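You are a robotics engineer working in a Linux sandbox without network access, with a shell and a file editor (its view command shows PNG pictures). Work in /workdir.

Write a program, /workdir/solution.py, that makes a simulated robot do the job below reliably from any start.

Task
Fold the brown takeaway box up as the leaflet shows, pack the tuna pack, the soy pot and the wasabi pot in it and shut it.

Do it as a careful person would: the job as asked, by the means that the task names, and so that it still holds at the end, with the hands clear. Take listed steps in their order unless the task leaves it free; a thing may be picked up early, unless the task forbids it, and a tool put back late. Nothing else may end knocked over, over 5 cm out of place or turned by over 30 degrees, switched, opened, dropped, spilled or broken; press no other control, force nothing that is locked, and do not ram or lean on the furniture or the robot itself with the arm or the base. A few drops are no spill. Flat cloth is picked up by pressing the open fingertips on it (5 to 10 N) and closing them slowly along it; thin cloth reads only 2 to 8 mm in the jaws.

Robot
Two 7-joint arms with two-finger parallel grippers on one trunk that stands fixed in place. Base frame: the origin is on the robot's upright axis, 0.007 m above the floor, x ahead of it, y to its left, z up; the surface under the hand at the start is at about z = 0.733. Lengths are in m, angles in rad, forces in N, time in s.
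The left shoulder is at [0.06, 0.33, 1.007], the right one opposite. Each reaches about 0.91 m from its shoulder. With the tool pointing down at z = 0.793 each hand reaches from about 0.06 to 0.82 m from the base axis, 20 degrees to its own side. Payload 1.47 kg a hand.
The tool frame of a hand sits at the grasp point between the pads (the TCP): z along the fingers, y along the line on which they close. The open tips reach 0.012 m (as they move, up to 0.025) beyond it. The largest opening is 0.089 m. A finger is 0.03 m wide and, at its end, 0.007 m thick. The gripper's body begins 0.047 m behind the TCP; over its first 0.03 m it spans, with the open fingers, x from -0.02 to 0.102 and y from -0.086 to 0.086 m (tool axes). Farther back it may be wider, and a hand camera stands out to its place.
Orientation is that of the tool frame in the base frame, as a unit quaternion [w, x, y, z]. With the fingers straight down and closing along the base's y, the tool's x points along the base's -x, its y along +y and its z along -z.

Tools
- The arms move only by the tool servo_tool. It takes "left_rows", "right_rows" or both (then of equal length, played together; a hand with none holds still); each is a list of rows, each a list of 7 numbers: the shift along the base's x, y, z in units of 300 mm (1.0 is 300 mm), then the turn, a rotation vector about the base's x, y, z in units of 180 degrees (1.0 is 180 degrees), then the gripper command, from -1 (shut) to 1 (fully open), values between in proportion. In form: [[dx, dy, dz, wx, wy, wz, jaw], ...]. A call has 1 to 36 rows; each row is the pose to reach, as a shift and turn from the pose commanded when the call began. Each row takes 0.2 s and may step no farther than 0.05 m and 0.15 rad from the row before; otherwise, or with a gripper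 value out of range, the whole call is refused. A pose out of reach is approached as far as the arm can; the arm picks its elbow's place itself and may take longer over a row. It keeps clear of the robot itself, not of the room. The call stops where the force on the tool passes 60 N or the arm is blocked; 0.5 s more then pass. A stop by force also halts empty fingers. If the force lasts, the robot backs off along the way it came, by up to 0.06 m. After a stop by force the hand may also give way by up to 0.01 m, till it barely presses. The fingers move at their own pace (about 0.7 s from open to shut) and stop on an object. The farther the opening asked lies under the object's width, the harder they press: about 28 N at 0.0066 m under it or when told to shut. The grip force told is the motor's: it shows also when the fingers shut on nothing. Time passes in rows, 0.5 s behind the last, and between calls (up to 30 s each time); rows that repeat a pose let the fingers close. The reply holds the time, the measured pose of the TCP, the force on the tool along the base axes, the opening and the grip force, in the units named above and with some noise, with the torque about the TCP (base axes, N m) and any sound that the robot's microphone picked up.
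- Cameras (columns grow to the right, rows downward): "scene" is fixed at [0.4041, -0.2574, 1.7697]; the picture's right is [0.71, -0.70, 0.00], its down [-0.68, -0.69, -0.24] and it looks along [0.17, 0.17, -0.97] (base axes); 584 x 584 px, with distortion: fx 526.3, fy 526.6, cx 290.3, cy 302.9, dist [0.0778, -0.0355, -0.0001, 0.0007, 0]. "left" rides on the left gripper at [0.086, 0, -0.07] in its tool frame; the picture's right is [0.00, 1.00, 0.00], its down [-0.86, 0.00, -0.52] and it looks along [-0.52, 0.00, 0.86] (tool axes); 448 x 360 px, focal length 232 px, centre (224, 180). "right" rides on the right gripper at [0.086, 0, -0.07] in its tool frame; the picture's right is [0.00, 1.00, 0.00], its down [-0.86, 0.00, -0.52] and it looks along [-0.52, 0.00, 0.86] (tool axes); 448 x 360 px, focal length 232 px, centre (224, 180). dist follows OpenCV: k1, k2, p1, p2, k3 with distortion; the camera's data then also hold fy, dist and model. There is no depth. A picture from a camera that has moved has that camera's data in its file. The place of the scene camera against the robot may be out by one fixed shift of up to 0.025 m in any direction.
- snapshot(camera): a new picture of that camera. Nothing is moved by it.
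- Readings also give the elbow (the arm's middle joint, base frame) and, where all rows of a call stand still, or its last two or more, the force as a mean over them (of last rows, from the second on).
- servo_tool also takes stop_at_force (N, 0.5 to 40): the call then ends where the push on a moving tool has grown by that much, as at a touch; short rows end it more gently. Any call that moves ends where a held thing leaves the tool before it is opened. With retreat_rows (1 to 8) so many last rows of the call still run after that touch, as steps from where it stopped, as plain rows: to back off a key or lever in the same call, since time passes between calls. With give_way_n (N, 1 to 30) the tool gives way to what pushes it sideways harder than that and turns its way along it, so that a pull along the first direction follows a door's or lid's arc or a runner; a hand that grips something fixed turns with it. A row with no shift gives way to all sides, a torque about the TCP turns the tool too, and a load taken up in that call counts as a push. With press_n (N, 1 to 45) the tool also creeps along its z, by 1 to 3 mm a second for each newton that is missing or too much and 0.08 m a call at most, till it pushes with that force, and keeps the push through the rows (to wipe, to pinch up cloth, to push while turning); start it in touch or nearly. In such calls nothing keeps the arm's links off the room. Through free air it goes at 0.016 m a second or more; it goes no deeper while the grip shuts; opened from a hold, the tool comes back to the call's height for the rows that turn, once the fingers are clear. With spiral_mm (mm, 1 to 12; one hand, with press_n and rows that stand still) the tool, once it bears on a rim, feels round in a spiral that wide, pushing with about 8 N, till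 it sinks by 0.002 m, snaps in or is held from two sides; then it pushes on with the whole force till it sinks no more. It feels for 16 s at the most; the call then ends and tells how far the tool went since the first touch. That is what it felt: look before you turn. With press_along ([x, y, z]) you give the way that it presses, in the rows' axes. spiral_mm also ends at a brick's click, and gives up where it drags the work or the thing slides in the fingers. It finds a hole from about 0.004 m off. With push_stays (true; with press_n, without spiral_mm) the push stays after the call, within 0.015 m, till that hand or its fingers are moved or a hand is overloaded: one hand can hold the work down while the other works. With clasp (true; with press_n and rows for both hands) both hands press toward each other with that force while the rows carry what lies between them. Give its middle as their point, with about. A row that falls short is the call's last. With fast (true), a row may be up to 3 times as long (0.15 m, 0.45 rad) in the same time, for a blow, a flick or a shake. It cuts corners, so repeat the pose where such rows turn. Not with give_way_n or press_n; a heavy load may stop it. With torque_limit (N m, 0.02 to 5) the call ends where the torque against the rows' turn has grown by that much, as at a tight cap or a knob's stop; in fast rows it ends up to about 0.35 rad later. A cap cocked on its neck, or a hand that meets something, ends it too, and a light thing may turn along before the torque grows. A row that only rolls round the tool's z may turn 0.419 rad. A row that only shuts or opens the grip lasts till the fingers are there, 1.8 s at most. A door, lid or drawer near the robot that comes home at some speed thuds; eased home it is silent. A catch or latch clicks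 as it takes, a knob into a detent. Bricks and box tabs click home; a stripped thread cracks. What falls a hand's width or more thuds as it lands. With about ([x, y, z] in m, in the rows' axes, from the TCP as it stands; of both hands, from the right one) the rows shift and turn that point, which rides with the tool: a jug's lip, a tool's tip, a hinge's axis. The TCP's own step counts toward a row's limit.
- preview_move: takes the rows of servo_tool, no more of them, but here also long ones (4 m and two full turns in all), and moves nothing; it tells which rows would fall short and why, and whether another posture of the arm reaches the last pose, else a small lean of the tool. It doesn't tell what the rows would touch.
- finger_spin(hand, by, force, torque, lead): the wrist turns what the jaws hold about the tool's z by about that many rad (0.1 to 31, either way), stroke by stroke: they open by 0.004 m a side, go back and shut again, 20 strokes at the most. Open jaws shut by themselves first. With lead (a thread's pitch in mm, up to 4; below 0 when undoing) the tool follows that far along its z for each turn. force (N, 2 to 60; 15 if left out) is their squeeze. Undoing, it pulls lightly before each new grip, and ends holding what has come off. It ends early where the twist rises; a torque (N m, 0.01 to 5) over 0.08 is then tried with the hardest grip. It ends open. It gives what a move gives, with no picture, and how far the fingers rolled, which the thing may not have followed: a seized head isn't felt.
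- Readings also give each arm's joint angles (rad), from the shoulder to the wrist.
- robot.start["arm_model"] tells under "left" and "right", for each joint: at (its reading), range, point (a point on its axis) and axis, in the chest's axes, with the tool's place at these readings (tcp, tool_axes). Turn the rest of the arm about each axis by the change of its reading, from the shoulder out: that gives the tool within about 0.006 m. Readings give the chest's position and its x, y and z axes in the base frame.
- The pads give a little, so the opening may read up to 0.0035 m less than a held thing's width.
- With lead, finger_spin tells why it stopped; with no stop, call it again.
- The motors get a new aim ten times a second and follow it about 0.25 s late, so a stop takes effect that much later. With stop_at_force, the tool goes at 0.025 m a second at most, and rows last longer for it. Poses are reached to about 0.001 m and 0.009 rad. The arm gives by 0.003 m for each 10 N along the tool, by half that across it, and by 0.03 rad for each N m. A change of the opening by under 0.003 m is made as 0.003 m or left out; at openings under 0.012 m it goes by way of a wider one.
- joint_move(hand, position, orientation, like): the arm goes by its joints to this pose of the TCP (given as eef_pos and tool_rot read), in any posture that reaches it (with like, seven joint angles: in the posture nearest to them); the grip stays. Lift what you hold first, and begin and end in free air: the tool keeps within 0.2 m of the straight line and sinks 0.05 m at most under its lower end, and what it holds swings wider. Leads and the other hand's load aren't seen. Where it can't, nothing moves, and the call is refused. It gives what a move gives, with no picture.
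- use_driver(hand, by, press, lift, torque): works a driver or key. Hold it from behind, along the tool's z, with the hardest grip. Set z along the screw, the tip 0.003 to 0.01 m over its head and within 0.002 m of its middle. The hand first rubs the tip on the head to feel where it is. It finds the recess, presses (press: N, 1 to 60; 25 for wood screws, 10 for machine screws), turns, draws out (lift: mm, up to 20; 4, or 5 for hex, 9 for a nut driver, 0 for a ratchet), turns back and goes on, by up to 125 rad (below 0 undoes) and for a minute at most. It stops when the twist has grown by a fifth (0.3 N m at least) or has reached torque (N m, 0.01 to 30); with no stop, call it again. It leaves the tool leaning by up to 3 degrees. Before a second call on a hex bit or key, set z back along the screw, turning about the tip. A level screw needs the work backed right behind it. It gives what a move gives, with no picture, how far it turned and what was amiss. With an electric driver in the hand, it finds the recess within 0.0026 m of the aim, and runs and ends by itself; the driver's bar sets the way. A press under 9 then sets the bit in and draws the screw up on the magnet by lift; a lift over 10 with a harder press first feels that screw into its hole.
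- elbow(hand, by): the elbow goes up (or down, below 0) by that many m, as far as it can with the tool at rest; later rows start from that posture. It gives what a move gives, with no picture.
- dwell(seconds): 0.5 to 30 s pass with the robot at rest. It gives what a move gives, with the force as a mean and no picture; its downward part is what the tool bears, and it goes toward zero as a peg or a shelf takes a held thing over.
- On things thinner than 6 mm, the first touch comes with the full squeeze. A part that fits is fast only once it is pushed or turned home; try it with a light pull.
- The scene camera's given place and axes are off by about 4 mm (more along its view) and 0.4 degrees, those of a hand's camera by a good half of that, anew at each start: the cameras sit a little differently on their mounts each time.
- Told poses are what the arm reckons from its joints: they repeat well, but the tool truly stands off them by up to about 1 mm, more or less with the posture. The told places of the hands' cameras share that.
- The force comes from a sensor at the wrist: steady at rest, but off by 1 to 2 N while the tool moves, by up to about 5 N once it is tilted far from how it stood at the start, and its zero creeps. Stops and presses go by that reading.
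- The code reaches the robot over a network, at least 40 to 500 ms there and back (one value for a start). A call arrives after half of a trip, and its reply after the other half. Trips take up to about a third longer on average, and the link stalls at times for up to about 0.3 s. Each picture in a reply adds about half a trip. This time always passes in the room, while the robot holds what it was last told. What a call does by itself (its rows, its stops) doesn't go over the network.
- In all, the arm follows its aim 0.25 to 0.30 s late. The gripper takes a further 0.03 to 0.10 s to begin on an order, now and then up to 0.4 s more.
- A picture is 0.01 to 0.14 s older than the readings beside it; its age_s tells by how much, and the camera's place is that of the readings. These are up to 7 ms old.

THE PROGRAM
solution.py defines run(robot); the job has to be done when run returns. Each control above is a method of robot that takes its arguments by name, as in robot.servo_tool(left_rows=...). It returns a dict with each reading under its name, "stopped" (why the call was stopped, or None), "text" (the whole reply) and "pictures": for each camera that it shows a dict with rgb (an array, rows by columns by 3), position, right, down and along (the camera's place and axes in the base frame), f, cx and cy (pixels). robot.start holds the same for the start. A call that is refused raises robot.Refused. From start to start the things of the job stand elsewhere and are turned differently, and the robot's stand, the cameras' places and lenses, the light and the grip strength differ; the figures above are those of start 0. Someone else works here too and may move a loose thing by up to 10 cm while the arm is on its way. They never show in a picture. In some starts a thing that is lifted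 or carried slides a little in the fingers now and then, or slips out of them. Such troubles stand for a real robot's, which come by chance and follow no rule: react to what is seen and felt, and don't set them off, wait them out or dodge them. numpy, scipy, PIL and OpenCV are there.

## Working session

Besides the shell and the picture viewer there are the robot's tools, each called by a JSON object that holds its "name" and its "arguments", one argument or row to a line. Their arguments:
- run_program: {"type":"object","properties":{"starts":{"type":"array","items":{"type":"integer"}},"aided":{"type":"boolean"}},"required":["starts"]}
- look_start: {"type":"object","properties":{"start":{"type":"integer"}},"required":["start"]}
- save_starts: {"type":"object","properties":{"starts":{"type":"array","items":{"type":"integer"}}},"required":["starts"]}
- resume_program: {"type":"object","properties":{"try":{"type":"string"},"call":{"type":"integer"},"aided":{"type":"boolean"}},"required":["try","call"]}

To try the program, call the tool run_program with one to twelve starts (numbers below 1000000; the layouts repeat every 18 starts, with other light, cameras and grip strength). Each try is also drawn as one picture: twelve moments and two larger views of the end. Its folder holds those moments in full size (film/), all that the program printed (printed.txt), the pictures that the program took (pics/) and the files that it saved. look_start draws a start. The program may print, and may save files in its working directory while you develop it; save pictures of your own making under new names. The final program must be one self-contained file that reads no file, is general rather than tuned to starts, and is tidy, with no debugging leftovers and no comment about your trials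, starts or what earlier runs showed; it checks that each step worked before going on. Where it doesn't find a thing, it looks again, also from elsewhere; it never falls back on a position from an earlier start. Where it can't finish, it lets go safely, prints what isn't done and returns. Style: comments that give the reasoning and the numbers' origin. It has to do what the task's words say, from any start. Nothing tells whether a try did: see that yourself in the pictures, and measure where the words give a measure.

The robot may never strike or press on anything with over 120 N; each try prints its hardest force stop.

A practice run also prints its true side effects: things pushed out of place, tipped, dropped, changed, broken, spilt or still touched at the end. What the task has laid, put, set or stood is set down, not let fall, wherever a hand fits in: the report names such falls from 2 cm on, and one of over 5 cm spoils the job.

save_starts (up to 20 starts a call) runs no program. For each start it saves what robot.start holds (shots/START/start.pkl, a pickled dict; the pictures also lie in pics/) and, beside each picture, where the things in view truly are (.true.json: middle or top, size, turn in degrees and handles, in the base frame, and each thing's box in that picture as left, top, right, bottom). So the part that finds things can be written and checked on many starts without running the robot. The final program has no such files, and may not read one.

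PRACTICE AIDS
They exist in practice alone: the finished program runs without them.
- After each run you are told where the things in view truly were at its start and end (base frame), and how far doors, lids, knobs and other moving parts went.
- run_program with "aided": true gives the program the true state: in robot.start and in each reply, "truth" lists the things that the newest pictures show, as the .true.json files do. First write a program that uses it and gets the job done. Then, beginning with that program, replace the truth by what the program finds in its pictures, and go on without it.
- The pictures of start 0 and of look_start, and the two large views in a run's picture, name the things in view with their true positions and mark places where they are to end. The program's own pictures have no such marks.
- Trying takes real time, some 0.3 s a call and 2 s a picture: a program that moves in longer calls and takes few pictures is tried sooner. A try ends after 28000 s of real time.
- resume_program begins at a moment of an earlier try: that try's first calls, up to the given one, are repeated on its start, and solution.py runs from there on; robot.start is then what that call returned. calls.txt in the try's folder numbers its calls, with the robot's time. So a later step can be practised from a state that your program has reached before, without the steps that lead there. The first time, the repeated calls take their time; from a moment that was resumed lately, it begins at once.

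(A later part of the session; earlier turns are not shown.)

```bash
cd /workdir && cat src/e_fold.py
```

```text
    # ---------------------------------------------------------------------------- folding

    def hold(self, hand, x, y, R, w=0.0, force=20):
        """Pins the card to the table with the lowest part of the fingertips."""
        spot = -np.sign(np.round(R[2, :2], 2)) * [0.011, w / 2 + FINGER_THICK]
        self.arms.press(hand, self.at([x, y, CARD], R, w, spot), force)

    def pinch(self, hand, name, thick=CARD):
        """Shuts the jaws on card, and gives the hand's pose."""
        if not 0.001 < self.arms.grip(hand, 0) - (thick - CARD) < 0.006:
            raise Trouble(f"the jaws did not close on the {name}")
        return self.arms.aim[hand]

    def peel_blank(self):
        """Nothing gets under flat card. So the near side is pinned while a pad, pushing on the far
        edge, lifts the rest of the blank by friction: that creases the near side enough to leave
        its edge in the air."""
        arms, push = self.arms, 12
        pinning, pad = rot(Z, 30) @ LEFT_HOLDING, leaning(X, 3.5, -Y)
        edge = self.at([SIDE_X + WALL + 0.005, 0, 0], pad, 0.08, (0, -0.04))
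        arms.move({"left": self.at([-0.108, 0, 0.1], pinning), "right": edge.shifted(0.07 * Z)})
        self.hold("left", -0.111, 0.006, pinning)
        arms.touch_down("right", edge, 0.006)
        across = self.way(X)
        arms.go("right", arms.aim["right"].shifted(-0.007 * across), step=0.004, rest=0.2)
        pinned = arms.aim["left"]
        arms.push({"right": -push * across - 2 * Z, "left": 0.6 * push * across - 22 * Z})
        dev.log("peel push", "both")  #DEV
        radius = 2 * SIDE_X + WALL - (arms.measured("right").p - arms.aim["right"].p) @ across
        crease = arms.aim["right"].shifted(-radius * across)
        way = [arms.aim["right"].shifted(z * Z) for z in (0.002, 0.005, 0.01)]
        for angle in (15, 30, 44):
            arms.go("right", way + [crease.shifted(radius * raised(across, a)) for a in (angle - 7, angle)], step=0.015)
            way, felt = [], arms.force("right") @ raised(across, angle)
            dev.log(f"peel {angle}", "right")  #DEV
            if felt < 1:
                break
            radius -= (push - felt) / STIFFNESS
        arms.go("right", crease.shifted(radius * raised(across, angle)), rest=2)
        arms.go("right", [crease.shifted(radius * raised(across, angle * k)) for k in (0.8, 0.6, 0.4)], step=0.03)
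        arms.move({"right": arms.aim["right"].shifted(0.025 * across), "left": pinned}, step=0.008, rest=0.2)
        arms.rise("left", 0.03, step=0.01)
        arms.move({"left": self.at([-0.1, 0.02, 0.08], pinning), "right": self.at([0.05, -0.2, 0.14], RIGHT_UPRIGHT)})
        self.expect(12, 10, "near side")

    def bend(self, crease, outward, depth, camera, start, peak, w=0.0):
        """The right hand gets under a panel's raised edge and pushes the panel over to `peak`
        degrees: with the pad of its outer finger if `w` opens it, else with the shut fingers."""
        R = leaning(outward, 15, camera)
        spot = (0, np.sign(R[:, 1] @ outward) * (w / 2 if w else -FINGER_THICK))
        floor = 0.0015 if w else 0.0035     # of the pushing edge, when the fingers skim the table
        lever = depth - 0.012               # hands and box give about 1 mm a newton, the crease takes 5 N

        def at(out, z):
            return self.at([*crease, z] + outward * out, R, w, spot)

        def pushing(angle):
            return at(lever * cosd(angle) + CARD / 2 * sind(angle),
                      max(floor, lever * sind(angle) + CARD / 2 * (1 - cosd(angle))))

        arms = self.arms
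        arms.go("right", [at(depth + 0.015, depth + 0.015), at(depth + 0.012, floor + 0.012)], rest=0.4)
        arms.tare("right")
        arms.go("right", [at(depth + 0.008, floor)] + [pushing(a) for a in range(start, 81, 10)], step=0.005, rest=0.2)
        dev.log("bend 80", "both")  #DEV
        if np.linalg.norm(arms.force("right")) > 12:    # going on would crush the card
            raise Trouble("the fingers are caught on a panel's edge")
        arms.go("right", [pushing(a) for a in np.linspace(80, peak, 9)], step=0.008, rest=0.4)
        for _ in range(2):      # makes up for the arm's give; a crease takes its set in some seconds
            missing = np.clip(pushing(peak).p - arms.measured("right").p, -0.006, 0.006)
            arms.go("right", arms.aim["right"].shifted(missing), step=0.003, rest=0.4 if w else 2)
        dev.log("bend peak", "both")  #DEV
        if not w and np.linalg.norm(arms.force("right")) < 1.2:
            raise Trouble("a panel slipped from the fingers")
        arms.go("right", [pushing(a) for a in np.linspace(peak, 60, 5)] + [at(0.025 + w / 2, depth + 0.02)], step=0.015)
        dev.log("bend rest")  #DEV

    def stand_side(self, side):
        """Bends a side whose edge is in the air till it stands by itself. On the way its ears
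        meet the flat walls and are levered outward."""
        name, ears = SIDE_NAME[side] + " side", [f"{SIDE_NAME[side]} {end} ear" for end in ("front", "back")]
        self.hold("left", -side * 0.04, -0.004, LEFT_HOLDING, force=26)
        self.locate()
        if self.box[name] < 4:
            raise Trouble(f"the {name} still lies flat")
        self.bend((side * SIDE_X, -0.02), side * X, WALL, -Y, 0, 90, w=0.04)
        self.bend((side * SIDE_X, -0.02), side * X, WALL, -Y, 20, 156)
        self.arms.move({"left": [self.arms.relaxed("left").shifted(0.03 * Z), self.at([0, 0.05, 0.1], LEFT_HOLDING, 0.05)],
                        "right": [self.at([side * 0.12, -0.12, 0.1], RIGHT_UPRIGHT), self.at([0.08, -0.16, 0.12], RIGHT_UPRIGHT)]})
        self.expect(-15, 15, *ears)
        if not self.folded(87, 6, name):
            raise Trouble(f"the {name} did not come up")

    def fold_near_side(self):
        if self.box["near side"] < 8:
            self.peel_blank()
        self.arms.move({"left": self.at([0.04, 0, 0.05], LEFT_HOLDING),
                        "right": self.at([-0.13, -0.16, 0.1], RIGHT_UPRIGHT)})
        self.stand_side(NEAR)

    def swing(self, hand, path, angle):
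        """One hand has the near side in its jaws and swings the blank up along `path` against a
        panel that the other pins, which leaves that panel with its edge in the air."""
        arms, other = self.arms, HANDS[hand == "left"]
        grip = self.pinch(hand, "near side")
        arms.go(hand, [path(grip, a) for a in np.linspace(0, angle, 10)], rest=2)
        dev.log("swing", "both")  #DEV
        arms.go(hand, [path(grip, a) for a in np.linspace(angle, 0.45 * angle, 4)])
        arms.move({hand: [path(grip, a) for a in np.linspace(0.45 * angle, 0, 5)],
                   other: [arms.relaxed(other).shifted(z * Z) for z in np.linspace(0, 0.035, 5)]})
        arms.grip(hand, 0.04)
        dev.log("swung")  #DEV

    def crease_far_side(self):
        arms = self.arms
        jaws = rot(Y, -15) @ leaning(Y, 30, -Y)
        arms.go("left", self.at([-0.105, 0.055, 0.08], jaws, 0.05))
        arms.go("right", self.at([0.108, -0.05, 0.06], RIGHT_HOLDING))
        self.hold("right", 0.108, -0.05, RIGHT_HOLDING)
        arms.go("left", self.at([-0.093, 0.03, 0.025], jaws, 0.04))
        near, far, axis = self.box.point([-SIDE_X, 0, CARD / 2]), self.box.point([SIDE_X, 0, CARD / 2]), self.way(Y)

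        def path(grip, angle):      # the hand turns less than the floor, to stay off the other one
            return grip.swung(near, axis, 0.4 * angle).shifted(far + rot(axis, angle) @ (near - far) - near)

        self.swing("left", path, 50)
        self.expect(20, 10, "far side")
        self.expect(78, 8, "near side")
        arms.go("left", self.at([-0.105, 0.055, 0.08], jaws, 0.04))

    def fold_far_side(self):
        if self.box["far side"] < 8:
            self.crease_far_side()
        self.arms.move({"left": self.at([-0.04, 0.02, 0.09], LEFT_HOLDING),
                        "right": self.at([0.14, -0.12, 0.11], RIGHT_UPRIGHT)})
        self.stand_side(FAR)
        self.expect(81, 8, "far side")

    def fold_ear(self, hand, side, end, R, start, peak):
        """Sweeps an ear round its upright crease with shut fingers."""
        half_x, half_y = np.abs(R[:2, :2]) @ [FINGER_WIDE, FINGER_THICK]

        def pushing(angle):     # the fingers' nearest corner lies on the ear, 42 mm from its crease
            x = 0.091 - 0.042 * sind(angle) + half_x * np.clip(2 * cosd(angle), -1, 1)
            y = EAR_Y + 0.042 * cosd(angle) + (half_y + CARD / 2) * np.clip(2 * sind(angle), 0, 1)
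            return self.at([side * x, end * y, 0.03], R)

        self.arms.go(hand, [pushing(start).shifted(0.05 * Z), pushing(start)], rest=0.2)
        self.arms.go(hand, [pushing(a) for a in np.linspace(start, peak, 16)], step=0.01, rest=4)
        dev.log("ear peak")  #DEV
        self.arms.go(hand, [pushing(a) for a in np.linspace(peak, 70, 5)] + [pushing(70).shifted(0.05 * Z)], step=0.02)
        dev.log("ear rest")  #DEV
        name = f"{SIDE_NAME[side]} {'front' if end > 0 else 'back'} ear"
        if not self.folded(0.6 * peak, 8, name):
            raise Trouble(f"the {name} did not fold in")

    def fold_back_ears(self):
        arms = self.arms
        arms.go("left", self.at([0, 0.05, 0.1], LEFT_HOLDING, 0.06))
        self.hold("left", 0, 0.048, LEFT_HOLDING, 0.06)
        arms.go("right", self.at([0.13, -0.2, 0.12], RIGHT_FOLDING))
        self.locate()
        for side in (FAR, NEAR):
            self.fold_ear("right", side, -1, RIGHT_FOLDING, -45, 140)
        arms.rise("left", 0.04)
        arms.go("left", self.at([0, 0.13, 0.1], LEFT_HOLDING, 0.06))

    def hold_floor(self):
        """The right hand pins the floor from the lid's end, unless it does so already."""
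        arms = self.arms
        if arms.force("right")[2] < 10:
            arms.move({"left": self.at([0.02, 0.19, 0.12], LEFT_FOLDING),
                       "right": self.at([0, -0.04, 0.09], RIGHT_HOLDING, 0.06)})
            self.hold("right", 0, -0.05, RIGHT_HOLDING, 0.06)
            self.locate()

    def fold_front_ears(self):
        self.hold_floor()
        for side in (FAR, NEAR):
            self.fold_ear("left", side, 1, LEFT_FOLDING, -45, 140)
        self.arms.rise("right", 0.04)

    def crease_front(self):
        arms = self.arms
        arms.move({"left": self.at([-0.02, 0.15, 0.1], LEFT_HOLDING),
                   "right": [self.at([x, -0.07, 0.09], RIGHT_HOLDING, 0.05) for x in (0, -0.09)]})
        self.locate()
        self.hold("left", -0.02, 0.143, LEFT_HOLDING)
        arms.go("right", self.at([-SIDE_X, -0.05, 0.025], RIGHT_HOLDING, 0.05))
        crease, axis = self.box.point([0, END_Y, CARD / 2]), self.way(-X)
        self.swing("right", lambda grip, angle: grip.swung(crease, axis, angle), 38)
        self.expect(12, 6, "front")
        arms.go("right", self.at([-0.09, -0.07, 0.09], RIGHT_HOLDING, 0.05))
        self.hold_floor()
        if self.box["front"] < 4:
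            raise Trouble("the front wall still lies flat")

    def right_sides(self):
        """A worn crease stays wherever it is left within some degrees, and the sides have been
        pulled outward since; the front wall only locks over upright ones."""
        self.hold_floor()
        for side in (FAR, NEAR):
            def at(out, z):
                return self.at([side * (SIDE_X + CARD / 2 + FINGER_WIDE + out), 0.04, z], LEFT_FOLDING)

            self.arms.go("left", [at(0.025, 0.085), at(0.025, 0.03)])
            self.arms.go("left", at(-0.003, 0.03), step=0.008, rest=2)
            dev.log("nudge", "left")  #DEV
            self.arms.go("left", [at(0.01, 0.03), at(0.01, 0.085)], step=0.02)
        self.expect(87, 5, "near side", "far side")
        self.arms.go("left", self.at([0, 0.2, 0.12], LEFT_FOLDING))
        self.locate()

    def raise_front(self):
        """Lifts the front wall and folds its upper part in over the ears."""
        R = leaning(Y, 15, X)

        def at(out, z):
            return self.at([0, END_Y + out, z], R, 0, (0, FINGER_THICK))

        def pushing(angle):
            lever = np.interp(angle, [20, 60], [0.1, 0.092])
            return at(lever * cosd(angle) + CARD / 2 * sind(angle),
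                      max(0.005, lever * sind(angle) + CARD / 2 * (1 - cosd(angle))))

        arms = self.arms
        self.hold_floor()
        arms.go("left", [at(0.12, 0.1), at(0.12, 0.008)])
        arms.go("left", [pushing(a) for a in range(0, 91, 10)], step=0.008)
        dev.log("front 90", "left")  #DEV
        over = [at(-0.044 * sind(a) + CARD / 2 * cosd(a), 0.0535 + 0.04 * cosd(a)) for a in (23, 35, 53, 65)]
        # Pressed down close behind the wall's top, the first of its two creases takes a set too.
        flat = [at(-0.03, 0.064), at(-0.022, 0.058), at(-0.021, 0.053), at(-0.021, 0.045)]
        arms.go("left", over, step=0.005)
        dev.log("over", "left")  #DEV
        arms.go("left", flat, step=0.004, rest=4)
        dev.log("flat", "left")  #DEV
        arms.go("left", [at(-0.025, 0.07), at(0, 0.09), at(0.07, 0.09)], step=0.015)
        dev.log("rest")  #DEV
        self.expect(50, 15, "front", "top")
        self.expect(5, 20, "inner")

    def lock_front(self):
        """The open jaws roll the inner wall down over the ears and squeeze it home."""
        def outer_pad(out, z, lean, w):
            return self.at([0, END_Y + CARD / 2 + out, z], leaning(Y, lean, X), w, (0, -w / 2))

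        arms = self.arms
        self.hold_floor()
        arms.go("left", [outer_pad(0.1, 0.07, 52, 0.055), outer_pad(0.085, 0.04, 52, 0.055)])
        roll = [(0.03, 0.04, 52, 0.055), (0.002, 0.04, 52, 0.055), (0.001, 0.04, 25, 0.05),
                (0.001, 0.038, 0, 0.045), (0.001, 0.025, 0, 0.037), (0.001, 0.013, 0, 0.028)]
        arms.go("left", [outer_pad(*pose) for pose in roll], step=0.008, turn=0.1)
        dev.log("roll", "left")  #DEV
        arms.go("left", outer_pad(0, 0.009, 0, 0.02), rest=0.4)
        dev.log("squeeze", "left")  #DEV
        arms.go("left", outer_pad(-0.007, 0.009, 0, 0), rest=0.4)
        dev.log("squeeze", "left", arms.reply["left_finger_force"])  #DEV
        arms.rise("right", 0.02)
        dev.log("free", "left")  #DEV
        for force in (45, 60):
            if arms.measured("left").w > 0.012:
                arms.squeeze("left", force)
                dev.log(f"squeeze {force}", "left")  #DEV
        if arms.measured("left").w > 0.012:
            raise Trouble("the inner wall would not go home")
        arms.grip("left", 0.03)
        arms.rise("left", 0.07)
        self.expect(90, 1, "front", "near side", "far side", "near front ear", "far front ear")
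        self.expect(93, 3, "top")
        self.expect(87, 3, "inner")

    def press_front(self, pose, force):
        """Presses on the front wall's top. The arm yields a little sideways, and takes the box along."""
        self.arms.press("left", pose, force, 0.012)
        self.box.slide(self.arms.measured("left").p - pose.p)

    def seat_tabs(self):
        """Pressing on the wall's top drives the two tabs into their slots, each with a click."""
        for force in (40, 50):
            self.press_front(self.at([0, 0.087, RIM], LEFT_UPRIGHT), force)
            dev.log("seat", "left")  #DEV
            self.arms.rise("left", 0.03)
            if self.arms.clicks >= 2:
                return
        raise Trouble("the tabs did not click into their slots")

    def grip_front(self):
        """The left hand takes the box by its front wall, unless it has it already."""
        if self.arms.aim["left"].w > 0 or self.arms.measured("left").w < 2 * CARD:
            self.arms.go("left", [self.at([0, 0.088, z], LEFT_UPRIGHT, 0.04) for z in (0.08, 0.08, 0.08, 0.014)])
        return self.pinch("left", "front wall", 3 * CARD)

    def bring_box_near(self):
        """With the front wall up there is room to draw the box to where the left hand reaches its lid."""
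        arms = self.arms
        grip = self.grip_front()
        arms.rise("right", 0.06)
        arms.go("right", self.at([0, -0.2, 0.14], RIGHT_FOLDING))
        goal = self.work_place(min(-0.14, self.tray_y - 0.125), 0.11)
        shift = self.over(goal, 0) - self.box.middle()
        arms.move({"left": grip.swung(self.box.middle(), Z, -self.box["yaw"]).shifted(shift),
                   "right": arms.aim["right"].shifted(shift)}, step=0.012, rest=0.4)
        self.box.update(zip(("x", "y", "yaw"), goal))
        self.locate()

    def refold_back_ears(self):
        """Now that the sides no longer yield, the back ears can be bent far enough to clear the back wall."""
        self.grip_front()
        for side in (FAR, NEAR):
            self.fold_ear("right", side, -1, RIGHT_FOLDING, 55, 150)

    def crease_lid(self):
        """The left hand tips the box on to its front edge, which lifts the lid off the table. The
        right one twists the wings, then takes the flap, raises the back wall by it and twists it."""
        arms, grip, tip = self.arms, self.grip_front(), 35
        across, foot = self.way(X), self.box.point([0, END_Y + CARD / 2, 0])
        hinge, sag = np.array([0, -END_Y, CARD / 2]), self.box["back"] - 2

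        def tipped(pose, angle=tip):
            return pose.swung(foot, -across, angle)

        def on_lid(x, out, w, slant=0, rise=sag):
            along = raised(-Y, rise)
            return self.at(hinge + x * X + out * along, frame(-along * cosd(slant) - X * sind(slant), X), w)

        def on_flap(rise, fold):
            crease = self.box.point(hinge + (WALL + LID) * raised(-Y, rise))
            return on_lid(0, 0.235, 0, rise=rise).swung(crease, -across, fold)

        def twist_wing(side, slant, peak):
            arms.go("right", [tipped(on_lid(side * 0.108, out, 0.07, slant)) for out in (0.29, 0.186)], step=0.03)
            self.pinch("right", SIDE_NAME[side] + " wing")
            wing, crease = on_lid(side * 0.108, 0.186, 0, slant), self.box.point(hinge + side * WING_X * X)
            twist = [tipped(wing.swung(crease, side * self.way(raised(-Y, sag)), a)) for a in np.linspace(0, peak, 9)]
            arms.go("right", twist, rest=2)
            dev.log("wing twist", "right")  #DEV
            arms.go("right", twist[:3:-1])
            arms.grip("right", 0.03)
            arms.go("right", arms.aim["right"].shifted(0.105 * self.way(raised(-Y, tip + sag))))

        angles = np.linspace(tip, 0, 8)
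        arms.go("right", [self.at([-0.05, -0.12, 0.18], RIGHT_FOLDING), tipped(on_lid(0.11, 0.31, 0.07))])
        try:
            arms.go("left", [tipped(grip, a) for a in angles[::-1]])
            twist_wing(FAR, 0, 60)
            twist_wing(NEAR, -20, 104)      # no farther than it will be tucked, so that it stays springy
            arms.go("right", [tipped(on_lid(0, out, 0.07)) for out in (0.29, 0.235)], step=0.03)
            self.pinch("right", "flap")
        except Trouble:
            arms.grip("right", 0.07)
            arms.go("right", arms.aim["right"].shifted(-0.1 * arms.aim["right"].R[:, 2]))
            arms.go("left", [tipped(grip, a) for a in angles])
            raise
        arms.move({"left": [tipped(grip, a) for a in angles],
                   "right": [tipped(on_flap(np.interp(a, [0, tip], [tip, sag + 2]), -4), a) for a in angles]}, step=0.02)
        arms.go("right", [on_flap(a, -4) for a in np.linspace(tip, 93, 8)], step=0.03, rest=4)
        dev.log("back up", "right")  #DEV
        arms.go("right", [on_flap(a, 0) for a in np.linspace(93, 25, 8)], step=0.03)
        twist = [on_flap(25, a) for a in np.linspace(0, 60, 7)]
        arms.go("right", twist, step=0.025, rest=2)
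        kept = arms.measured("right").w > 0.001
        arms.go("right", twist[:2:-1])
        arms.grip("right", 0.05)
        arms.go("right", arms.aim["right"].shifted(-0.06 * arms.aim["right"].R[:, 2]))
        arms.grip("left", 0.04)
        arms.move({"left": self.at([0, 0.1, 0.14], LEFT_UPRIGHT, 0.04), "right": self.at([0.1, -0.36, 0.22], RIGHT_UPRIGHT)})
        dev.log("lid creased")  #DEV
        self.expect(25, 10, "back")
        self.expect(-2, 3, "lid")
        self.expect(30, 8, "far wing", "flap")
        self.expect(54, 8, "near wing")
        self.locate()
        if not kept or self.box["back"] < 8:
            raise Trouble("the flap slipped out of the jaws")

    def fold_wing_and_flap(self):
        arms = self.arms
        arms.go("left", [self.at([0, -0.05, 0.14], LEFT_HOLDING), self.at([-0.02, -0.19, 0.11], LEFT_HOLDING)])
        self.hold("left", -0.02, -0.182, LEFT_HOLDING)
        dev.log("lid held", "left")  #DEV
        self.bend((WING_X, -0.255), X, TUCK, -Y, 0, 165)
        arms.go("right", self.at([0.1, -0.38, 0.09], RIGHT_UPRIGHT))
        self.bend((0, -(END_Y + WALL + LID)), -Y, TUCK, X, 0, 167)
        arms.go("right", arms.aim["right"].shifted(0.15 * Z - 0.05 * self.way(Y)))
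        arms.rise("left", 0.15, step=0.02)
        arms.go("left", self.at([0, 0.1, 0.18], LEFT_HOLDING))
        arms.unwind("right", self.at([0, -0.38, 0.26], RIGHT_FOLDING))
        self.expect(99, 6, "flap")
        if not self.folded(96, 6, "far wing"):
            raise Trouble("the far wing did not fold")
```

```bash
cd /workdir && cat src/f_pack.py src/b_vision.py
```

```text
    # ---------------------------------------------------------------------------- packing

    def note_goods(self, view, place, half):
        found = find_goods(view, self.over(place, TRAY_FLOOR + GOODS_HEIGHT), half, self.grey)
        # What seems to lie out of reach is a drawing on the leaflets behind the table.
        found = {name: thing for name, thing in found.items()
                 if np.linalg.norm(thing.middle[:2] - SHOULDER["left"]) < 0.77}
        dev.goods(found)  #DEV
        self.goods.update(found)
        return found

    def look_for(self, name, place, half):
        """Looks round a place from two stands, for a finger or a lamp's glare may hide a thing from one."""
        for aside in ([0, 0.03, 0], [-0.08, 0.08, 0]):
            self.arms.go("left", looking_down(self.over(place + aside, 0.33), -90), rest=0.4)
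            if name in self.note_goods(self.look(["left"])[0], place, half):
                return True
        return False

    def seek(self, name):
        """Looks for one of the goods where it was last seen, and then farther and farther round."""
        last, box = self.goods[name].middle if name in self.goods else SURVEY_EYES["left"], self.box.middle()
        for place in (last, last - 0.1 * X, (last + box) / 2, box):
            if self.look_for(name, place, 0.22):
                return self.goods[name]
        raise Trouble(f"the {name} is not to be seen")

    def plan_grip(self, name):
        """The grip from above that leaves the fingers most room beside the other goods and the walls."""
        thing, card = self.goods[name], self.box.edges()[0]
        in_the_way = np.vstack([card[card[:, 2] > self.box["z"] + 0.02]]
                               + [self.goods[other].outline() for other in self.goods if other != name])
        # The hand's camera stays on the side away from the tall things behind the tray.
        if name == TUNA:
            wide = thing.width + 0.012
            headings = [wrap(np.degrees(np.arctan2(thing.along[1], thing.along[0])) + 75, 180) - 75]
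        else:
            wide = thing.width + 0.02
            headings = sorted(range(-165, 1, 15), key=lambda heading: abs(heading + 90))

        def room(heading):
            off = np.abs((in_the_way - thing.middle) @ rot(Z, heading))[:, :2]
            return min(0.015, (off - [FINGER_WIDE, wide / 2 + FINGER_THICK]).max(axis=1).min())

        R = frame(-Z, rot(Z, max(headings, key=room)) @ X)
        return tips_at(self.over(thing.middle, TRAY_FLOOR + GRIP_HEIGHT), R, thing.width).opened(wide)

    def carrying(self):
        asked, w = self.arms.aim["left"].w, self.arms.measured("left").w
        return 0.015 < asked < w - 0.004 and self.arms.reply["left_finger_force"] > 8

    def pick(self, name):
        """Takes one of the goods in the left hand; gives whether that worked."""
        arms = self.arms
        first = self.plan_grip(name)
        arms.go("left", first.shifted(0.11 * Z), rest=0.4)
        self.note_goods(self.look(["left"])[0], first.p, 0.15)
        grip = self.plan_grip(name)
        if np.linalg.norm(grip.p - first.p) > 0.015:    # moved meanwhile
            return False
        arms.go("left", grip.shifted(0.055 * Z), rest=0.2)
        if not arms.go("left", grip, step=0.005, touch=5):
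            arms.grip("left", self.goods[name].width - 0.014)
            dev.log("grip", "left", arms.reply["left_finger_force"])  #DEV
        if not self.carrying():
            arms.grip("left", grip.w)
            arms.rise("left", 0.11, step=0.02)
        return self.carrying()

    def put(self, name):
        """Carries what is held to its spot, low till the box's wall comes; gives whether it got there."""
        arms, held = self.arms, self.arms.aim["left"]
        down = self.at([*SPOTS[name], CARD + GRIP_HEIGHT], frame(-Z, -Y), arms.measured("left").w).opened(held.w)
        way = [between(held, down, t) for t in np.linspace(0, 1, 16)]
        gaps = [np.linalg.norm(self.box.local(pose.p)[:2]) for pose in way]
        lifts = np.interp(gaps, [0.2, 0.23], [RIM + 0.014, GOODS_HEIGHT + 0.014])
        arms.go("left", [pose.shifted(lift * Z) for pose, lift in zip(way, lifts)], step=0.025)
        dev.log("carried", "left")  #DEV
        if not self.carrying():
            return False
        arms.touch_down("left", down, 0.022)
        arms.grip("left", arms.measured("left").w + 0.01)
        dev.log("set", "left")  #DEV
        arms.rise("left", 0.1, step=0.02)
        return True

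    def pack(self, name):
        self.seek(name)
        for _ in range(5):
            if not (self.pick(name) and self.put(name)):
                self.seek(name)
            elif not self.look_for(name, self.box.middle(), 0.1):
                return      # it was felt to land on the box's floor
            if (np.abs(self.box.local(self.goods[name].middle)[:2] - SPOTS[name]) < (0.008, 0.013)).all():
                return
        if np.abs(self.box.local(self.goods[name].outline())[:, :2]).max() > 0.075:
            raise Trouble(f"the {name} could not be put in the box")

    # --------------------------------------------------------------------------- shutting

    def tuck_lid(self):
        """The right hand swings the lid over. Its open jaws straddle the lid's near edge, so that
        one finger leads the lid while the other tucks the springy wing in behind the side."""
        arms, w = self.arms, 0.068

        def under(y, z):
            return self.at([-0.078, y, z], leaning(-Y, 30, -Y), w, (-0.014, 0))

        def leading(angle, tuck=0.0):
            along, outside = raised(-Y, angle), raised(-Y, angle - 90)
            jaws = X * cosd(30 * tuck) + outside * sind(30 * tuck)
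            fingers = raised(Y, -60)
            fingers = unit(fingers - jaws * (fingers @ jaws))
            R = frame(fingers, np.cross(fingers, jaws))
            on_lid = CARD / 2 - w / 2 * jaws @ outside + 0.014 * abs(R[:, 0] @ outside)
            on_wing = -0.112 + 0.037 * tuck + w / 2 * jaws[0] - 0.014 * abs(R[0, 0])
            return self.at([on_wing, -END_Y, WALL + CARD / 2] + 0.126 * along + on_lid * outside, R, w)

        arms.go("left", self.at([0, 0.12, 0.16], LEFT_UPRIGHT, 0.04))
        arms.unwind("right", self.at([0, -0.38, 0.26], RIGHT_FOLDING))
        self.locate()
        self.grip_front()       # squares the box more exactly than it can be seen
        dev.log("squared", "left")  #DEV
        arms.grip("left", 0.04)
        # Tucking pushes sideways high above the table: it takes this much to keep the box down.
        R = leaning(Y, 35, X)
        arms.go("left", [self.at([0, 0.088, 0.08], LEFT_UPRIGHT, 0.04), self.at([0, 0.1, 0.09], R)])
        self.press_front(self.at([-0.025, 0.0885, RIM], R, 0, (0, -FINGER_THICK)), 38)
        dev.log("held", "left")  #DEV
        lift = [under(-END_Y - CARD / 2 - r * cosd(a), CARD / 2 + r * sind(a))
                for a, r in zip(np.linspace(15, 90, 10), np.linspace(0.208, 0.185, 10))] + [leading(100), leading(118)]
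        arms.go("right", [under(-0.36, 0.2), under(-0.34, 0.06)] + lift, step=0.02, rest=0.4)
        arms.tare("right")
        self.expect(35, 20, "back", "lid")
        # The wings' front edges pass the rim at about 134 degrees, the flap's edge at about 166.
        arms.go("right", [leading(120, 0.5), leading(122, 1), leading(130, 1), leading(138, 1)], step=0.012)
        dev.log("tuck", "right")  #DEV
        if arms.force("right") @ self.way(raised(-Y, 48)) > 6:
            arms.go("right", [leading(122, 1)] + lift[::-1], step=0.02)
            raise Trouble("a wing did not go in")
        arms.go("right", [leading(147, 1), leading(148, 0.5), leading(149), leading(156)], step=0.012)
        dev.log("tucked", "right")  #DEV
        self.expect(89, 2, "back", "near wing")
        self.expect(85, 15, "lid")
        arms.rise("left", 0.002, step=0.005)
        arms.go("left", [arms.aim["left"].shifted(self.way([0, 0.03, 0.02])), self.at([0, 0.2, 0.1], R)], step=0.02)
        # The lid is not let go before it is right down and its crease has taken a set there.
        arms.go("right", [leading(a) for a in (165, 173, 181.5)], step=0.005, rest=6)
        dev.log("down", "right")  #DEV
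        arms.rise("right", 0.02, step=0.005)

    def check_lid(self):
        """Gives the lid time to spring open, looks at it, and presses it down again if it has."""
        arms = self.arms
        arms.move({"left": self.at([0, 0.2, 0.1], leaning(Y, 35, X)),
                   "right": self.at([0, -0.12, 0.2], RIGHT_HOLDING)}, rest=8)
        self.locate(strict=False)
        if self.box["back"] + self.box["lid"] < 175:
            arms.go("right", [self.at([0, 0.03, z], RIGHT_UPRIGHT) for z in (0.18, RIM - 0.001)], step=0.008, rest=20)
            raise Trouble("the lid did not stay shut")

# ------------------------------------------------------------------------------------ vision

class View:
    """A picture with its camera. `mounts` holds each camera's error: a shift and a small turn."""

    def __init__(self, camera, picture, mounts):
        self.camera, self.picture, self.mounts = camera, picture, mounts
        self.axes = np.array([picture[key] for key in ("right", "down", "along")])
        self.rgb = cv2.GaussianBlur(picture["rgb"].astype(np.float32), (0, 0), 0.7) + 5
        # Card has about 0.45 more of this than the grey table, in any light and any shade.
        self.warmth = np.log(self.rgb[..., 0] / self.rgb[..., 2])
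        self.light = np.log(self.rgb.mean(axis=2))

    def eye(self):
        return self.picture["position"] + self.mounts[self.camera][:3] @ self.axes

    def seen(self, points):
        """Points in the camera's own axes."""
        d = (points - self.eye()) @ self.axes.T
        return d + np.cross(d, self.mounts[self.camera][3:])

    def pixel_size(self, points):
        return np.abs(self.seen(points)[..., 2]) / self.picture["f"]

    def sample(self, layer, points):
        """A layer of the picture at a 2-D array of points; NaN for those out of sight."""
        c, d = self.picture, self.seen(points)
        depth = np.maximum(d[..., 2], 1e-4)
        x, y = np.clip(d[..., 0] / depth, -1.2, 1.2), np.clip(d[..., 1] / depth, -1.2, 1.2)
        k1, k2, p1, p2, k3 = c.get("dist", np.zeros(5))
        r2 = x * x + y * y
        radial = 1 + r2 * (k1 + r2 * (k2 + r2 * k3))
        u = c["cx"] + c["f"] * (x * radial + 2 * p1 * x * y + p2 * (r2 + 2 * x * x))
        v = c["cy"] + c.get("fy", c["f"]) * (y * radial + p1 * (r2 + 2 * y * y) + 2 * p2 * x * y)
        return cv2.remap(layer, np.float32(u - 0.5), np.float32(v - 0.5), cv2.INTER_LINEAR,
                         borderValue=(np.nan,) * 3)


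def level_grid(middle, half, cell):
    """A square grid of points round a middle, rows along x and columns along y."""
    steps = np.arange(-round(half / cell), round(half / cell) + 1) * cell
    return middle + steps[:, None, None] * X + steps[None, :, None] * Y


def outline_in(view, box):
    """The edge samples that bound the box in this view: their numbers, places, directions, the
    way out of the card across the line of sight, and how far the card's thickness shows that way."""
    places, directions, normals = box.edges()
    eye = view.eye()
    out = unit(np.cross(directions, places - eye))
    margin = np.maximum(0.004, 3 * view.pixel_size(places))[:, None]
    ahead, behind = (box.covers(eye, places + way * margin * out) for way in (1, -1))
    out[ahead] *= -1
    keep = (ahead != behind) & ~box.covers(eye, places + 0.0003 * out)
    keep &= np.isfinite(view.sample(view.light, places[None])[0])
    return (np.flatnonzero(keep), places[keep], directions[keep], out[keep],
            CARD / 2 * np.abs(dot(normals, out))[keep])


def search_box(box, views, reach, turn):
    """Moves the box to the place within this reach and turn where its outline best parts warm
    from grey; good to about one cell."""
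    cell = 0.005
    middle, steps = box.point([0, 0, CARD]), round(reach / cell)
    turns = np.arange(-turn, turn + 1, 2.0)
    score = np.zeros((len(turns), 2 * steps + 1, 2 * steps + 1), np.float32)
    for view in views:
        _, places, _, out, _ = outline_in(view, box)
        eye, pair = view.eye(), []
        for way in (-1, 1):     # a point just inside and one just outside, cast on the table
            rays = (places + way * 1.3 * cell * out - eye)[::2]
            pair.append(eye + rays * (middle[2] - eye[2]) / np.minimum(rays[:, 2:], -1e-6) - middle)
        pairs = np.stack(pair, axis=1)
        pairs = pairs[np.linalg.norm(pairs, axis=2).max(axis=1) < 0.44]
        warmth = view.sample(view.warmth, level_grid(middle, 0.45 + steps * cell, cell))
        windows = np.lib.stride_tricks.sliding_window_view(warmth, score.shape[1:])
        for k, angle in enumerate(turns):
            for inside, outside in np.rint((pairs @ rot(Z, angle).T + 0.45) / cell).astype(int):
                step = windows[inside[0], inside[1]] - windows[outside[0], outside[1]]
                score[k] += np.fmin(np.fmax(step, 0.05), 0.3)
    moves = np.stack(np.meshgrid(turns, *[np.arange(-steps, steps + 1) * cell] * 2, indexing="ij"), -1)
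    score -= np.abs(moves) @ [0.05, 20, 20]     # of equally good places, take the nearest
    for key, change in zip(("yaw", "x", "y"), moves.reshape(-1, 3)[score.argmax()]):
        box[key] += change


def match_edges(view, box, reach):
    """Seeks the card's edge near each sample of the outline. Gives the samples' numbers, the
    planes of sight on which they were found (camera axes), the thickness shown and the accuracy."""
    numbers, places, directions, out, thickness = outline_in(view, box)
    if not len(numbers):
        return numbers, places, thickness, thickness
    pixel = view.pixel_size(places)[:, None]
    offsets = np.linspace(-1, 1, 41) * np.maximum(reach, 2.5 * pixel)
    line = places[:, None] + (thickness[:, None] + offsets)[..., None] * out[:, None]

    def beside(layer, by):
        points = line + by[..., None] * out[:, None]
        return np.mean([view.sample(layer, points + t * directions[:, None])
                        for t in (-0.0017, 0, 0.0017)], axis=0)

    gap = np.maximum(1.5 * pixel, reach / 8)
    step = np.nan_to_num(beside(view.warmth, -gap) - beside(view.warmth, gap))
    # Where it is much darker outside, that is a black finger in front of the card.
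    step[beside(view.light, 2 * gap + 0.002) < beside(view.light, -2 * gap) - 0.8] = 0
    best = step.argmax(axis=1)
    height = step.max(axis=1)
    close = np.abs(offsets - offsets[np.arange(len(best)), best][:, None]) < 1.5 * gap
    # Blur shifts a step in warmth toward its darker side; weighting by the light undoes that.
    step = np.nan_to_num(step * close * np.exp(beside(view.light, gap) + beside(view.light, -gap)))
    weight = np.maximum(step - 0.7 * step.max(axis=1, keepdims=True), 0) + 1e-9
    found = (line * weight[..., None]).sum(axis=1) / weight.sum(axis=1)[:, None]
    planes = unit(np.cross(view.seen(found), view.seen(found + 0.01 * directions)))
    planes *= np.sign(dot(planes, view.seen(found + 0.01 * out)))[:, None]
    good = (height > 0.14) & (best > 1) & (best < 39)
    return numbers[good], planes[good], thickness[good], np.hypot(0.0005, 0.6 * pixel[good, 0])


# How far the cameras may sit from their told places (m) and axes (rad), by the robot's data sheet.
MOUNT_PLAY = {"scene": [0.015] * 3 + [0.007] * 3, **dict.fromkeys(HANDS, [0.0025] * 3 + [0.004] * 3)}
WELL_SEEN = 0.3     # the arms may hide half of the outline; at a wrong place far less of it fits


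def fit_box(box, views, play, calibrate=False):
    """Fits the entries named in `play` (with how far each may be out), and on request the
    cameras' mounts, to the card's edges. Gives the share of the outline that then lies on one."""
    mounts = views[0].mounts
    cameras = list(mounts) if calibrate else []
    start = np.concatenate([[box[key] for key in play]] + [mounts[camera] for camera in cameras])
    spread = np.concatenate([list(play.values())] + [MOUNT_PLAY[camera] for camera in cameras])

    def errors(change, matches):
        values = start + change * spread
        box.update(zip(play, values))
        mounts.update(zip(cameras, values[len(play):].reshape(-1, 6)))
        places = box.edges()[0]
        misfit = np.concatenate([(dot(view.seen(places[numbers]), planes) + thickness) / accuracy
                                 for view, (numbers, planes, thickness, accuracy) in zip(views, matches)])
        # Cauchy's loss, so that the edges of an arm in the way count for little.
        return np.concatenate([np.sign(misfit) * np.sqrt(2 * np.log1p(misfit ** 2 / 2)), 2 * change])

    change = np.zeros(len(start))
    for reach in (0.012, 0.007, 0.004, 0.003):
        matches = [match_edges(view, box, reach) for view in views]
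        result = least_squares(errors, change, args=(matches,), x_scale="jac", ftol=1e-4, max_nfev=20)
        change = result.x
        errors(change, matches)
    dev.fit(views, matches, result)  #DEV
    dev.doubt = dict(zip(play, 2 * spread * np.sqrt(np.diag(np.linalg.inv(result.jac.T @ result.jac)))))  #DEV
    in_sight = sum(len(outline_in(view, box)[0]) for view in views)
    return (np.abs(result.fun[:-len(change)]) < 1.5).sum() / max(in_sight, 100)


def shows_at(box, views, name, angle):
    """Whether there is card where a panel would be at another angle, and where the box as it is
    thought to be has none."""
    places = Box(box, **{name: angle}).edges()[0][EDGE_PANEL == list(PANELS).index(name)]
    places = 0.7 * places + 0.3 * places.mean(axis=0)
    excess = np.concatenate([(view.sample(view.warmth, places[None])[0] - grey_warmth(view))
                             [~box.covers(view.eye(), places)] for view in views])
    dev.say("    shows", name, (excess > 0.25).sum(), (excess <= 0.25).sum())  #DEV
    return (excess > 0.25).sum() > (excess <= 0.25).sum() + 5


def table_front(views, z):
    """The table's front edge as (x at y = 0, slope): the longest straight step from the dark
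    floor to the lighter top."""
    cell, middle = 0.004, np.array([0.35, -0.1, z])
    grid = level_grid(middle, 0.45, cell)
    steps = np.zeros(grid.shape[:2], np.float32)
    for view in views:
        blue = np.log(view.sample(view.rgb, grid)[..., 2])
        warmth = view.sample(view.warmth, grid)
        grey = np.abs(warmth - grey_warmth(view)) < 0.17
        steps[3:-3] += np.nan_to_num(np.clip(blue[6:] - blue[:-6], 0, 0.7)) * grey[6:]
    ys, columns = grid[0, :, 1], np.arange(grid.shape[1])
    lines = [(x, slope) for x in np.arange(0.12, 0.56, cell) for slope in np.arange(-0.4, 0.4, 0.01)]
    return max(lines, key=lambda line: steps[
        np.rint((line[0] + line[1] * ys - grid[0, 0, 0]) / cell).astype(int), columns].sum())


def grey_warmth(view):
    """The warmth of grey things in this picture: they are the coolest of what is not dark."""
    return np.percentile(view.warmth[view.light > np.median(view.light) - 0.3], 15)


def table_grey(view):
    grey = (view.light > np.median(view.light) - 0.3) & (np.abs(view.warmth - grey_warmth(view)) < 0.08)
    return np.median(view.rgb[grey], axis=0)


TUNA, SOY, WASABI = GOODS = ("tuna pack", "soy pot", "wasabi pot")
GOODS_HEIGHT = 0.02
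# Length, width, their ratio and the share of its rectangle that a thing fills; then how far each may be out.
POT_SHAPE = (0.046, 0.044, 0.98, 0.8), (0.012, 0.012, 0.25, 0.08)
SHAPES = {TUNA: ((0.101, 0.049, 0.48, 0.95), (0.022, 0.016, 0.16, 0.1)), SOY: POT_SHAPE, WASABI: POT_SHAPE}


class Thing(NamedTuple):
    middle: np.ndarray
    along: np.ndarray       # the direction of its length
    length: float
    width: float

    def outline(self):
        """Points round it, taken as a block with round ends."""
        out = np.array([rot(Z, angle) @ self.along for angle in range(0, 360, 15)])
        spine = np.linspace(-1, 1, 7)[:, None] * self.along * max(self.length - self.width, 0) / 2
        return (self.middle + spine[:, None] + out * self.width / 2).reshape(-1, 3)


def blobs_in(mask, unseen):
    """The convex outlines of a mask's patches that lie wholly in sight, without print and specks."""
    disc = cv2.getStructuringElement(cv2.MORPH_ELLIPSE, (7, 7))
    mask = cv2.morphologyEx(cv2.morphologyEx(np.uint8(mask), cv2.MORPH_CLOSE, disc), cv2.MORPH_OPEN, disc)
    return [cv2.convexHull(c) for c in cv2.findContours(mask, cv2.RETR_EXTERNAL, cv2.CHAIN_APPROX_NONE)[0]
            if 250 < cv2.contourArea(c) < 9000 and not unseen[c[:, 0, 1], c[:, 0, 0]].any()]


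def find_goods(view, middle, half, grey):
    """The goods seen in a level square at the height of their tops: a red block, a black and a green
    disc. `grey` is the table's colour in this camera."""
    cell = 0.001
    grid = level_grid(middle, half, cell)
    r, g, b = np.moveaxis(np.log(view.sample(view.rgb, grid) / grey), -1, 0)
    red = r - g - 0.7 * (g - b)     # about nil for grey, and for the brown of card and wood too
    # Glare and the tray's reflections change the colours, so several limits are tried for each.
    masks = {TUNA: [red > limit for limit in (0.12, 0.2, 0.35)],
             WASABI: [(red < -limit) & (g - b > 1.3 * (g - r)) for limit in (0.2, 0.35, 0.5)],
             SOY: [(g < np.log(limit)) & (np.abs(red) < 0.2) & (r - b < 0.4) for limit in (0.2, 0.28, 0.4, 0.55, 0.7)]}
    _, down, depth = np.moveaxis(view.seen(grid), -1, 0)
    # The hand's own knuckles, with their round black screws, fill the picture's lowest quarter.
    unseen = cv2.dilate(np.uint8(np.isnan(g) | (down > 0.38 * depth)), np.ones((5, 5))) > 0
    found = {}
    for name in GOODS:
        usual, play = SHAPES[name]
        best = 1.0
        for blobs in (blobs_in(mask, unseen) for mask in masks[name]):
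            # A label may part a thing in two.
            for blob in blobs + [cv2.convexHull(np.vstack(pair)) for pair in combinations(blobs, 2)]:
                corners = cv2.boxPoints(cv2.minAreaRect(blob))[:, ::-1] * cell
                sides = sorted(np.diff(corners[:3], axis=0), key=np.linalg.norm)[::-1]
                size, place = np.linalg.norm(sides, axis=1), grid[0, 0] + [*corners.mean(axis=0), 0]
                fill = cv2.contourArea(blob) * cell ** 2 / size.prod()
                # Seen aslant, its wall adds to the patch; less so for the pots, which taper.
                slant = (place - view.eye()) / (view.eye()[2] - place[2]) * [1, 1, 0] * GOODS_HEIGHT
                if name != TUNA:
                    slant *= 1 - 0.004 / max(np.linalg.norm(slant), 0.004)
                size, place = size - np.abs(unit(sides) @ slant[:2]), place + slant / 2
                misfit = np.linalg.norm((np.r_[size, size[1] / size[0], fill] - usual) / play)
                if misfit < best:
                    best, found[name] = misfit, Thing(place, unit([*sides[0], 0]), *size)
                    dev.misfit[name] = misfit, fill  #DEV
    return found
```

```bash
cd /workdir && cat kin.py t_reach.py t_ik.py; ls runs | tail -20; ls runs/062_start7 | head -30
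```

```text
import pickle,numpy as np
from scipy.spatial.transform import Rotation as Rot
from scipy.optimize import least_squares
S=pickle.load(open('/workdir/shots/1/start.pkl','rb'))
M=S['arm_model']
C=np.array(S['chest position'])
def fk(h,q,pts=False):
    m=M[h]; R=np.eye(3); t=np.zeros(3); P=[]
    for ax,at,p,a in zip(m['axis'],m['at'],m['point'],q):
        r=Rot.from_rotvec(np.array(ax)/np.linalg.norm(ax)*(a-at)).as_matrix(); p=np.array(p)
        P.append(C+t+R@p)
        t=t+R@(p-r@p); R=R@r
    p=C+t+R@np.array(m['tcp']); Rt=R@Rot.from_matrix(np.array(m['tool_axes']).T).as_matrix()
    return (p,Rt,P) if pts else (p,Rt)
def ik(h,p,R,q0=None):
    m=M[h]; q0=np.array(m['at']) if q0 is None else np.array(q0)
    lo,hi=np.array(m['range']).T
    def f(q):
        a,b=fk(h,q); return np.r_[a-p,0.2*Rot.from_matrix(b@R.T).as_rotvec(),1e-4*(q-q0)]
    r=least_squares(f,np.clip(q0,lo+1e-3,hi-1e-3),bounds=(lo,hi)); return r.x,np.linalg.norm(r.fun[:6])
exec(open('dev/lib.py').read().split("LOG=")[0])
SH={'left':np.array([0.06,0.33,1.007]),'right':np.array([0.06,-0.33,1.007])}
def stretch(h,p,R):
    d=p-R[:,2]*0.247-SH[h]; a=d@R[:,2]; r=np.sqrt(d@d-a*a); return np.hypot(a,r-0.076)
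for az in (0,30):
 for t in (0,10,20,35,45,55):
  row=[]
  for x in (0.40,0.45,0.5,0.55,0.6,0.65,0.7):
    R=rot(Z,az)@frame([0,-sind(t),-cosd(t)],-Y)
    for y in np.arange(0.3,-0.6,-0.01):
        if stretch('left',at([x,y,0.735],R,0.03)[0],R)>0.635: break
    row.append(float(round(y+0.01,2)))
  print(az,t,row)
from kin import *
exec(open('dev/lib.py').read().split("LOG=")[0])
print(M['right']['at'],M['right']['axis'])
for h in HANDS:
    for q in ([0,0.3,0,0.8,0,0.5,0],[0.5,0.3,0,0.8,0,0.5,1]):
        p,R,P=fk(h,q,True); print(h,q,p,R.T.round(2).tolist(),P[3],P[4])
RL45=frame([0,-sind(45),-cosd(45)],-Y)
q0=[0.5,0.6,0,1.5,0,0.5,0]
for h,P,R in [('left',[0.55,-0.22,0.74],RL45),('left',[0.45,-0.22,0.74],RL45),('left',[0.5,-0.35,0.74],RL45),('left',[0.5,-0.02,0.74],frame(-Z,X)),('left',[0.5,-0.02,0.74],DOWN),('left',[0.5,0.2,0.74],DOWN),
   ('right',[0.36,-0.35,0.74],frame(-Z,-Y)),('right',[0.64,-0.22,0.74],frame(-Z,-Y)),('right',[0.5,-0.5,0.74],DOWN),('right',[0.5,-0.5,0.74],frame(-Z,X))]:
    q,e=ik(h,at(P,R,0.03)[0],R,q0); print(h,P,R[:,0].round(1),q.round(2),round(e,4),fk(h,q,True)[2][3].round(2))
052_start64
053_start0
053_start11
053_start3
053_start5
053_start64
053_start7
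054_start5
055_start5
056_start5
057_start5
058_start5
059_start5
060_start5
062_start0
062_start11
062_start13
062_start17
062_start7
062_start8
calls.txt
film
film.png
log.txt
look022.pkl
look034.pkl
look063.pkl
look079.pkl
look102.pkl
look118.pkl
look128.pkl
look135.pkl
look142.pkl
look154.pkl
look161.pkl
look168.pkl
look174.pkl
look195.pkl
look205.pkl
look235.pkl
look242.pkl
look248.pkl
look277.pkl
look305.pkl
look365.pkl
look388.pkl
pics
printed.txt
solution.py
state_bring_box_near.pkl
```

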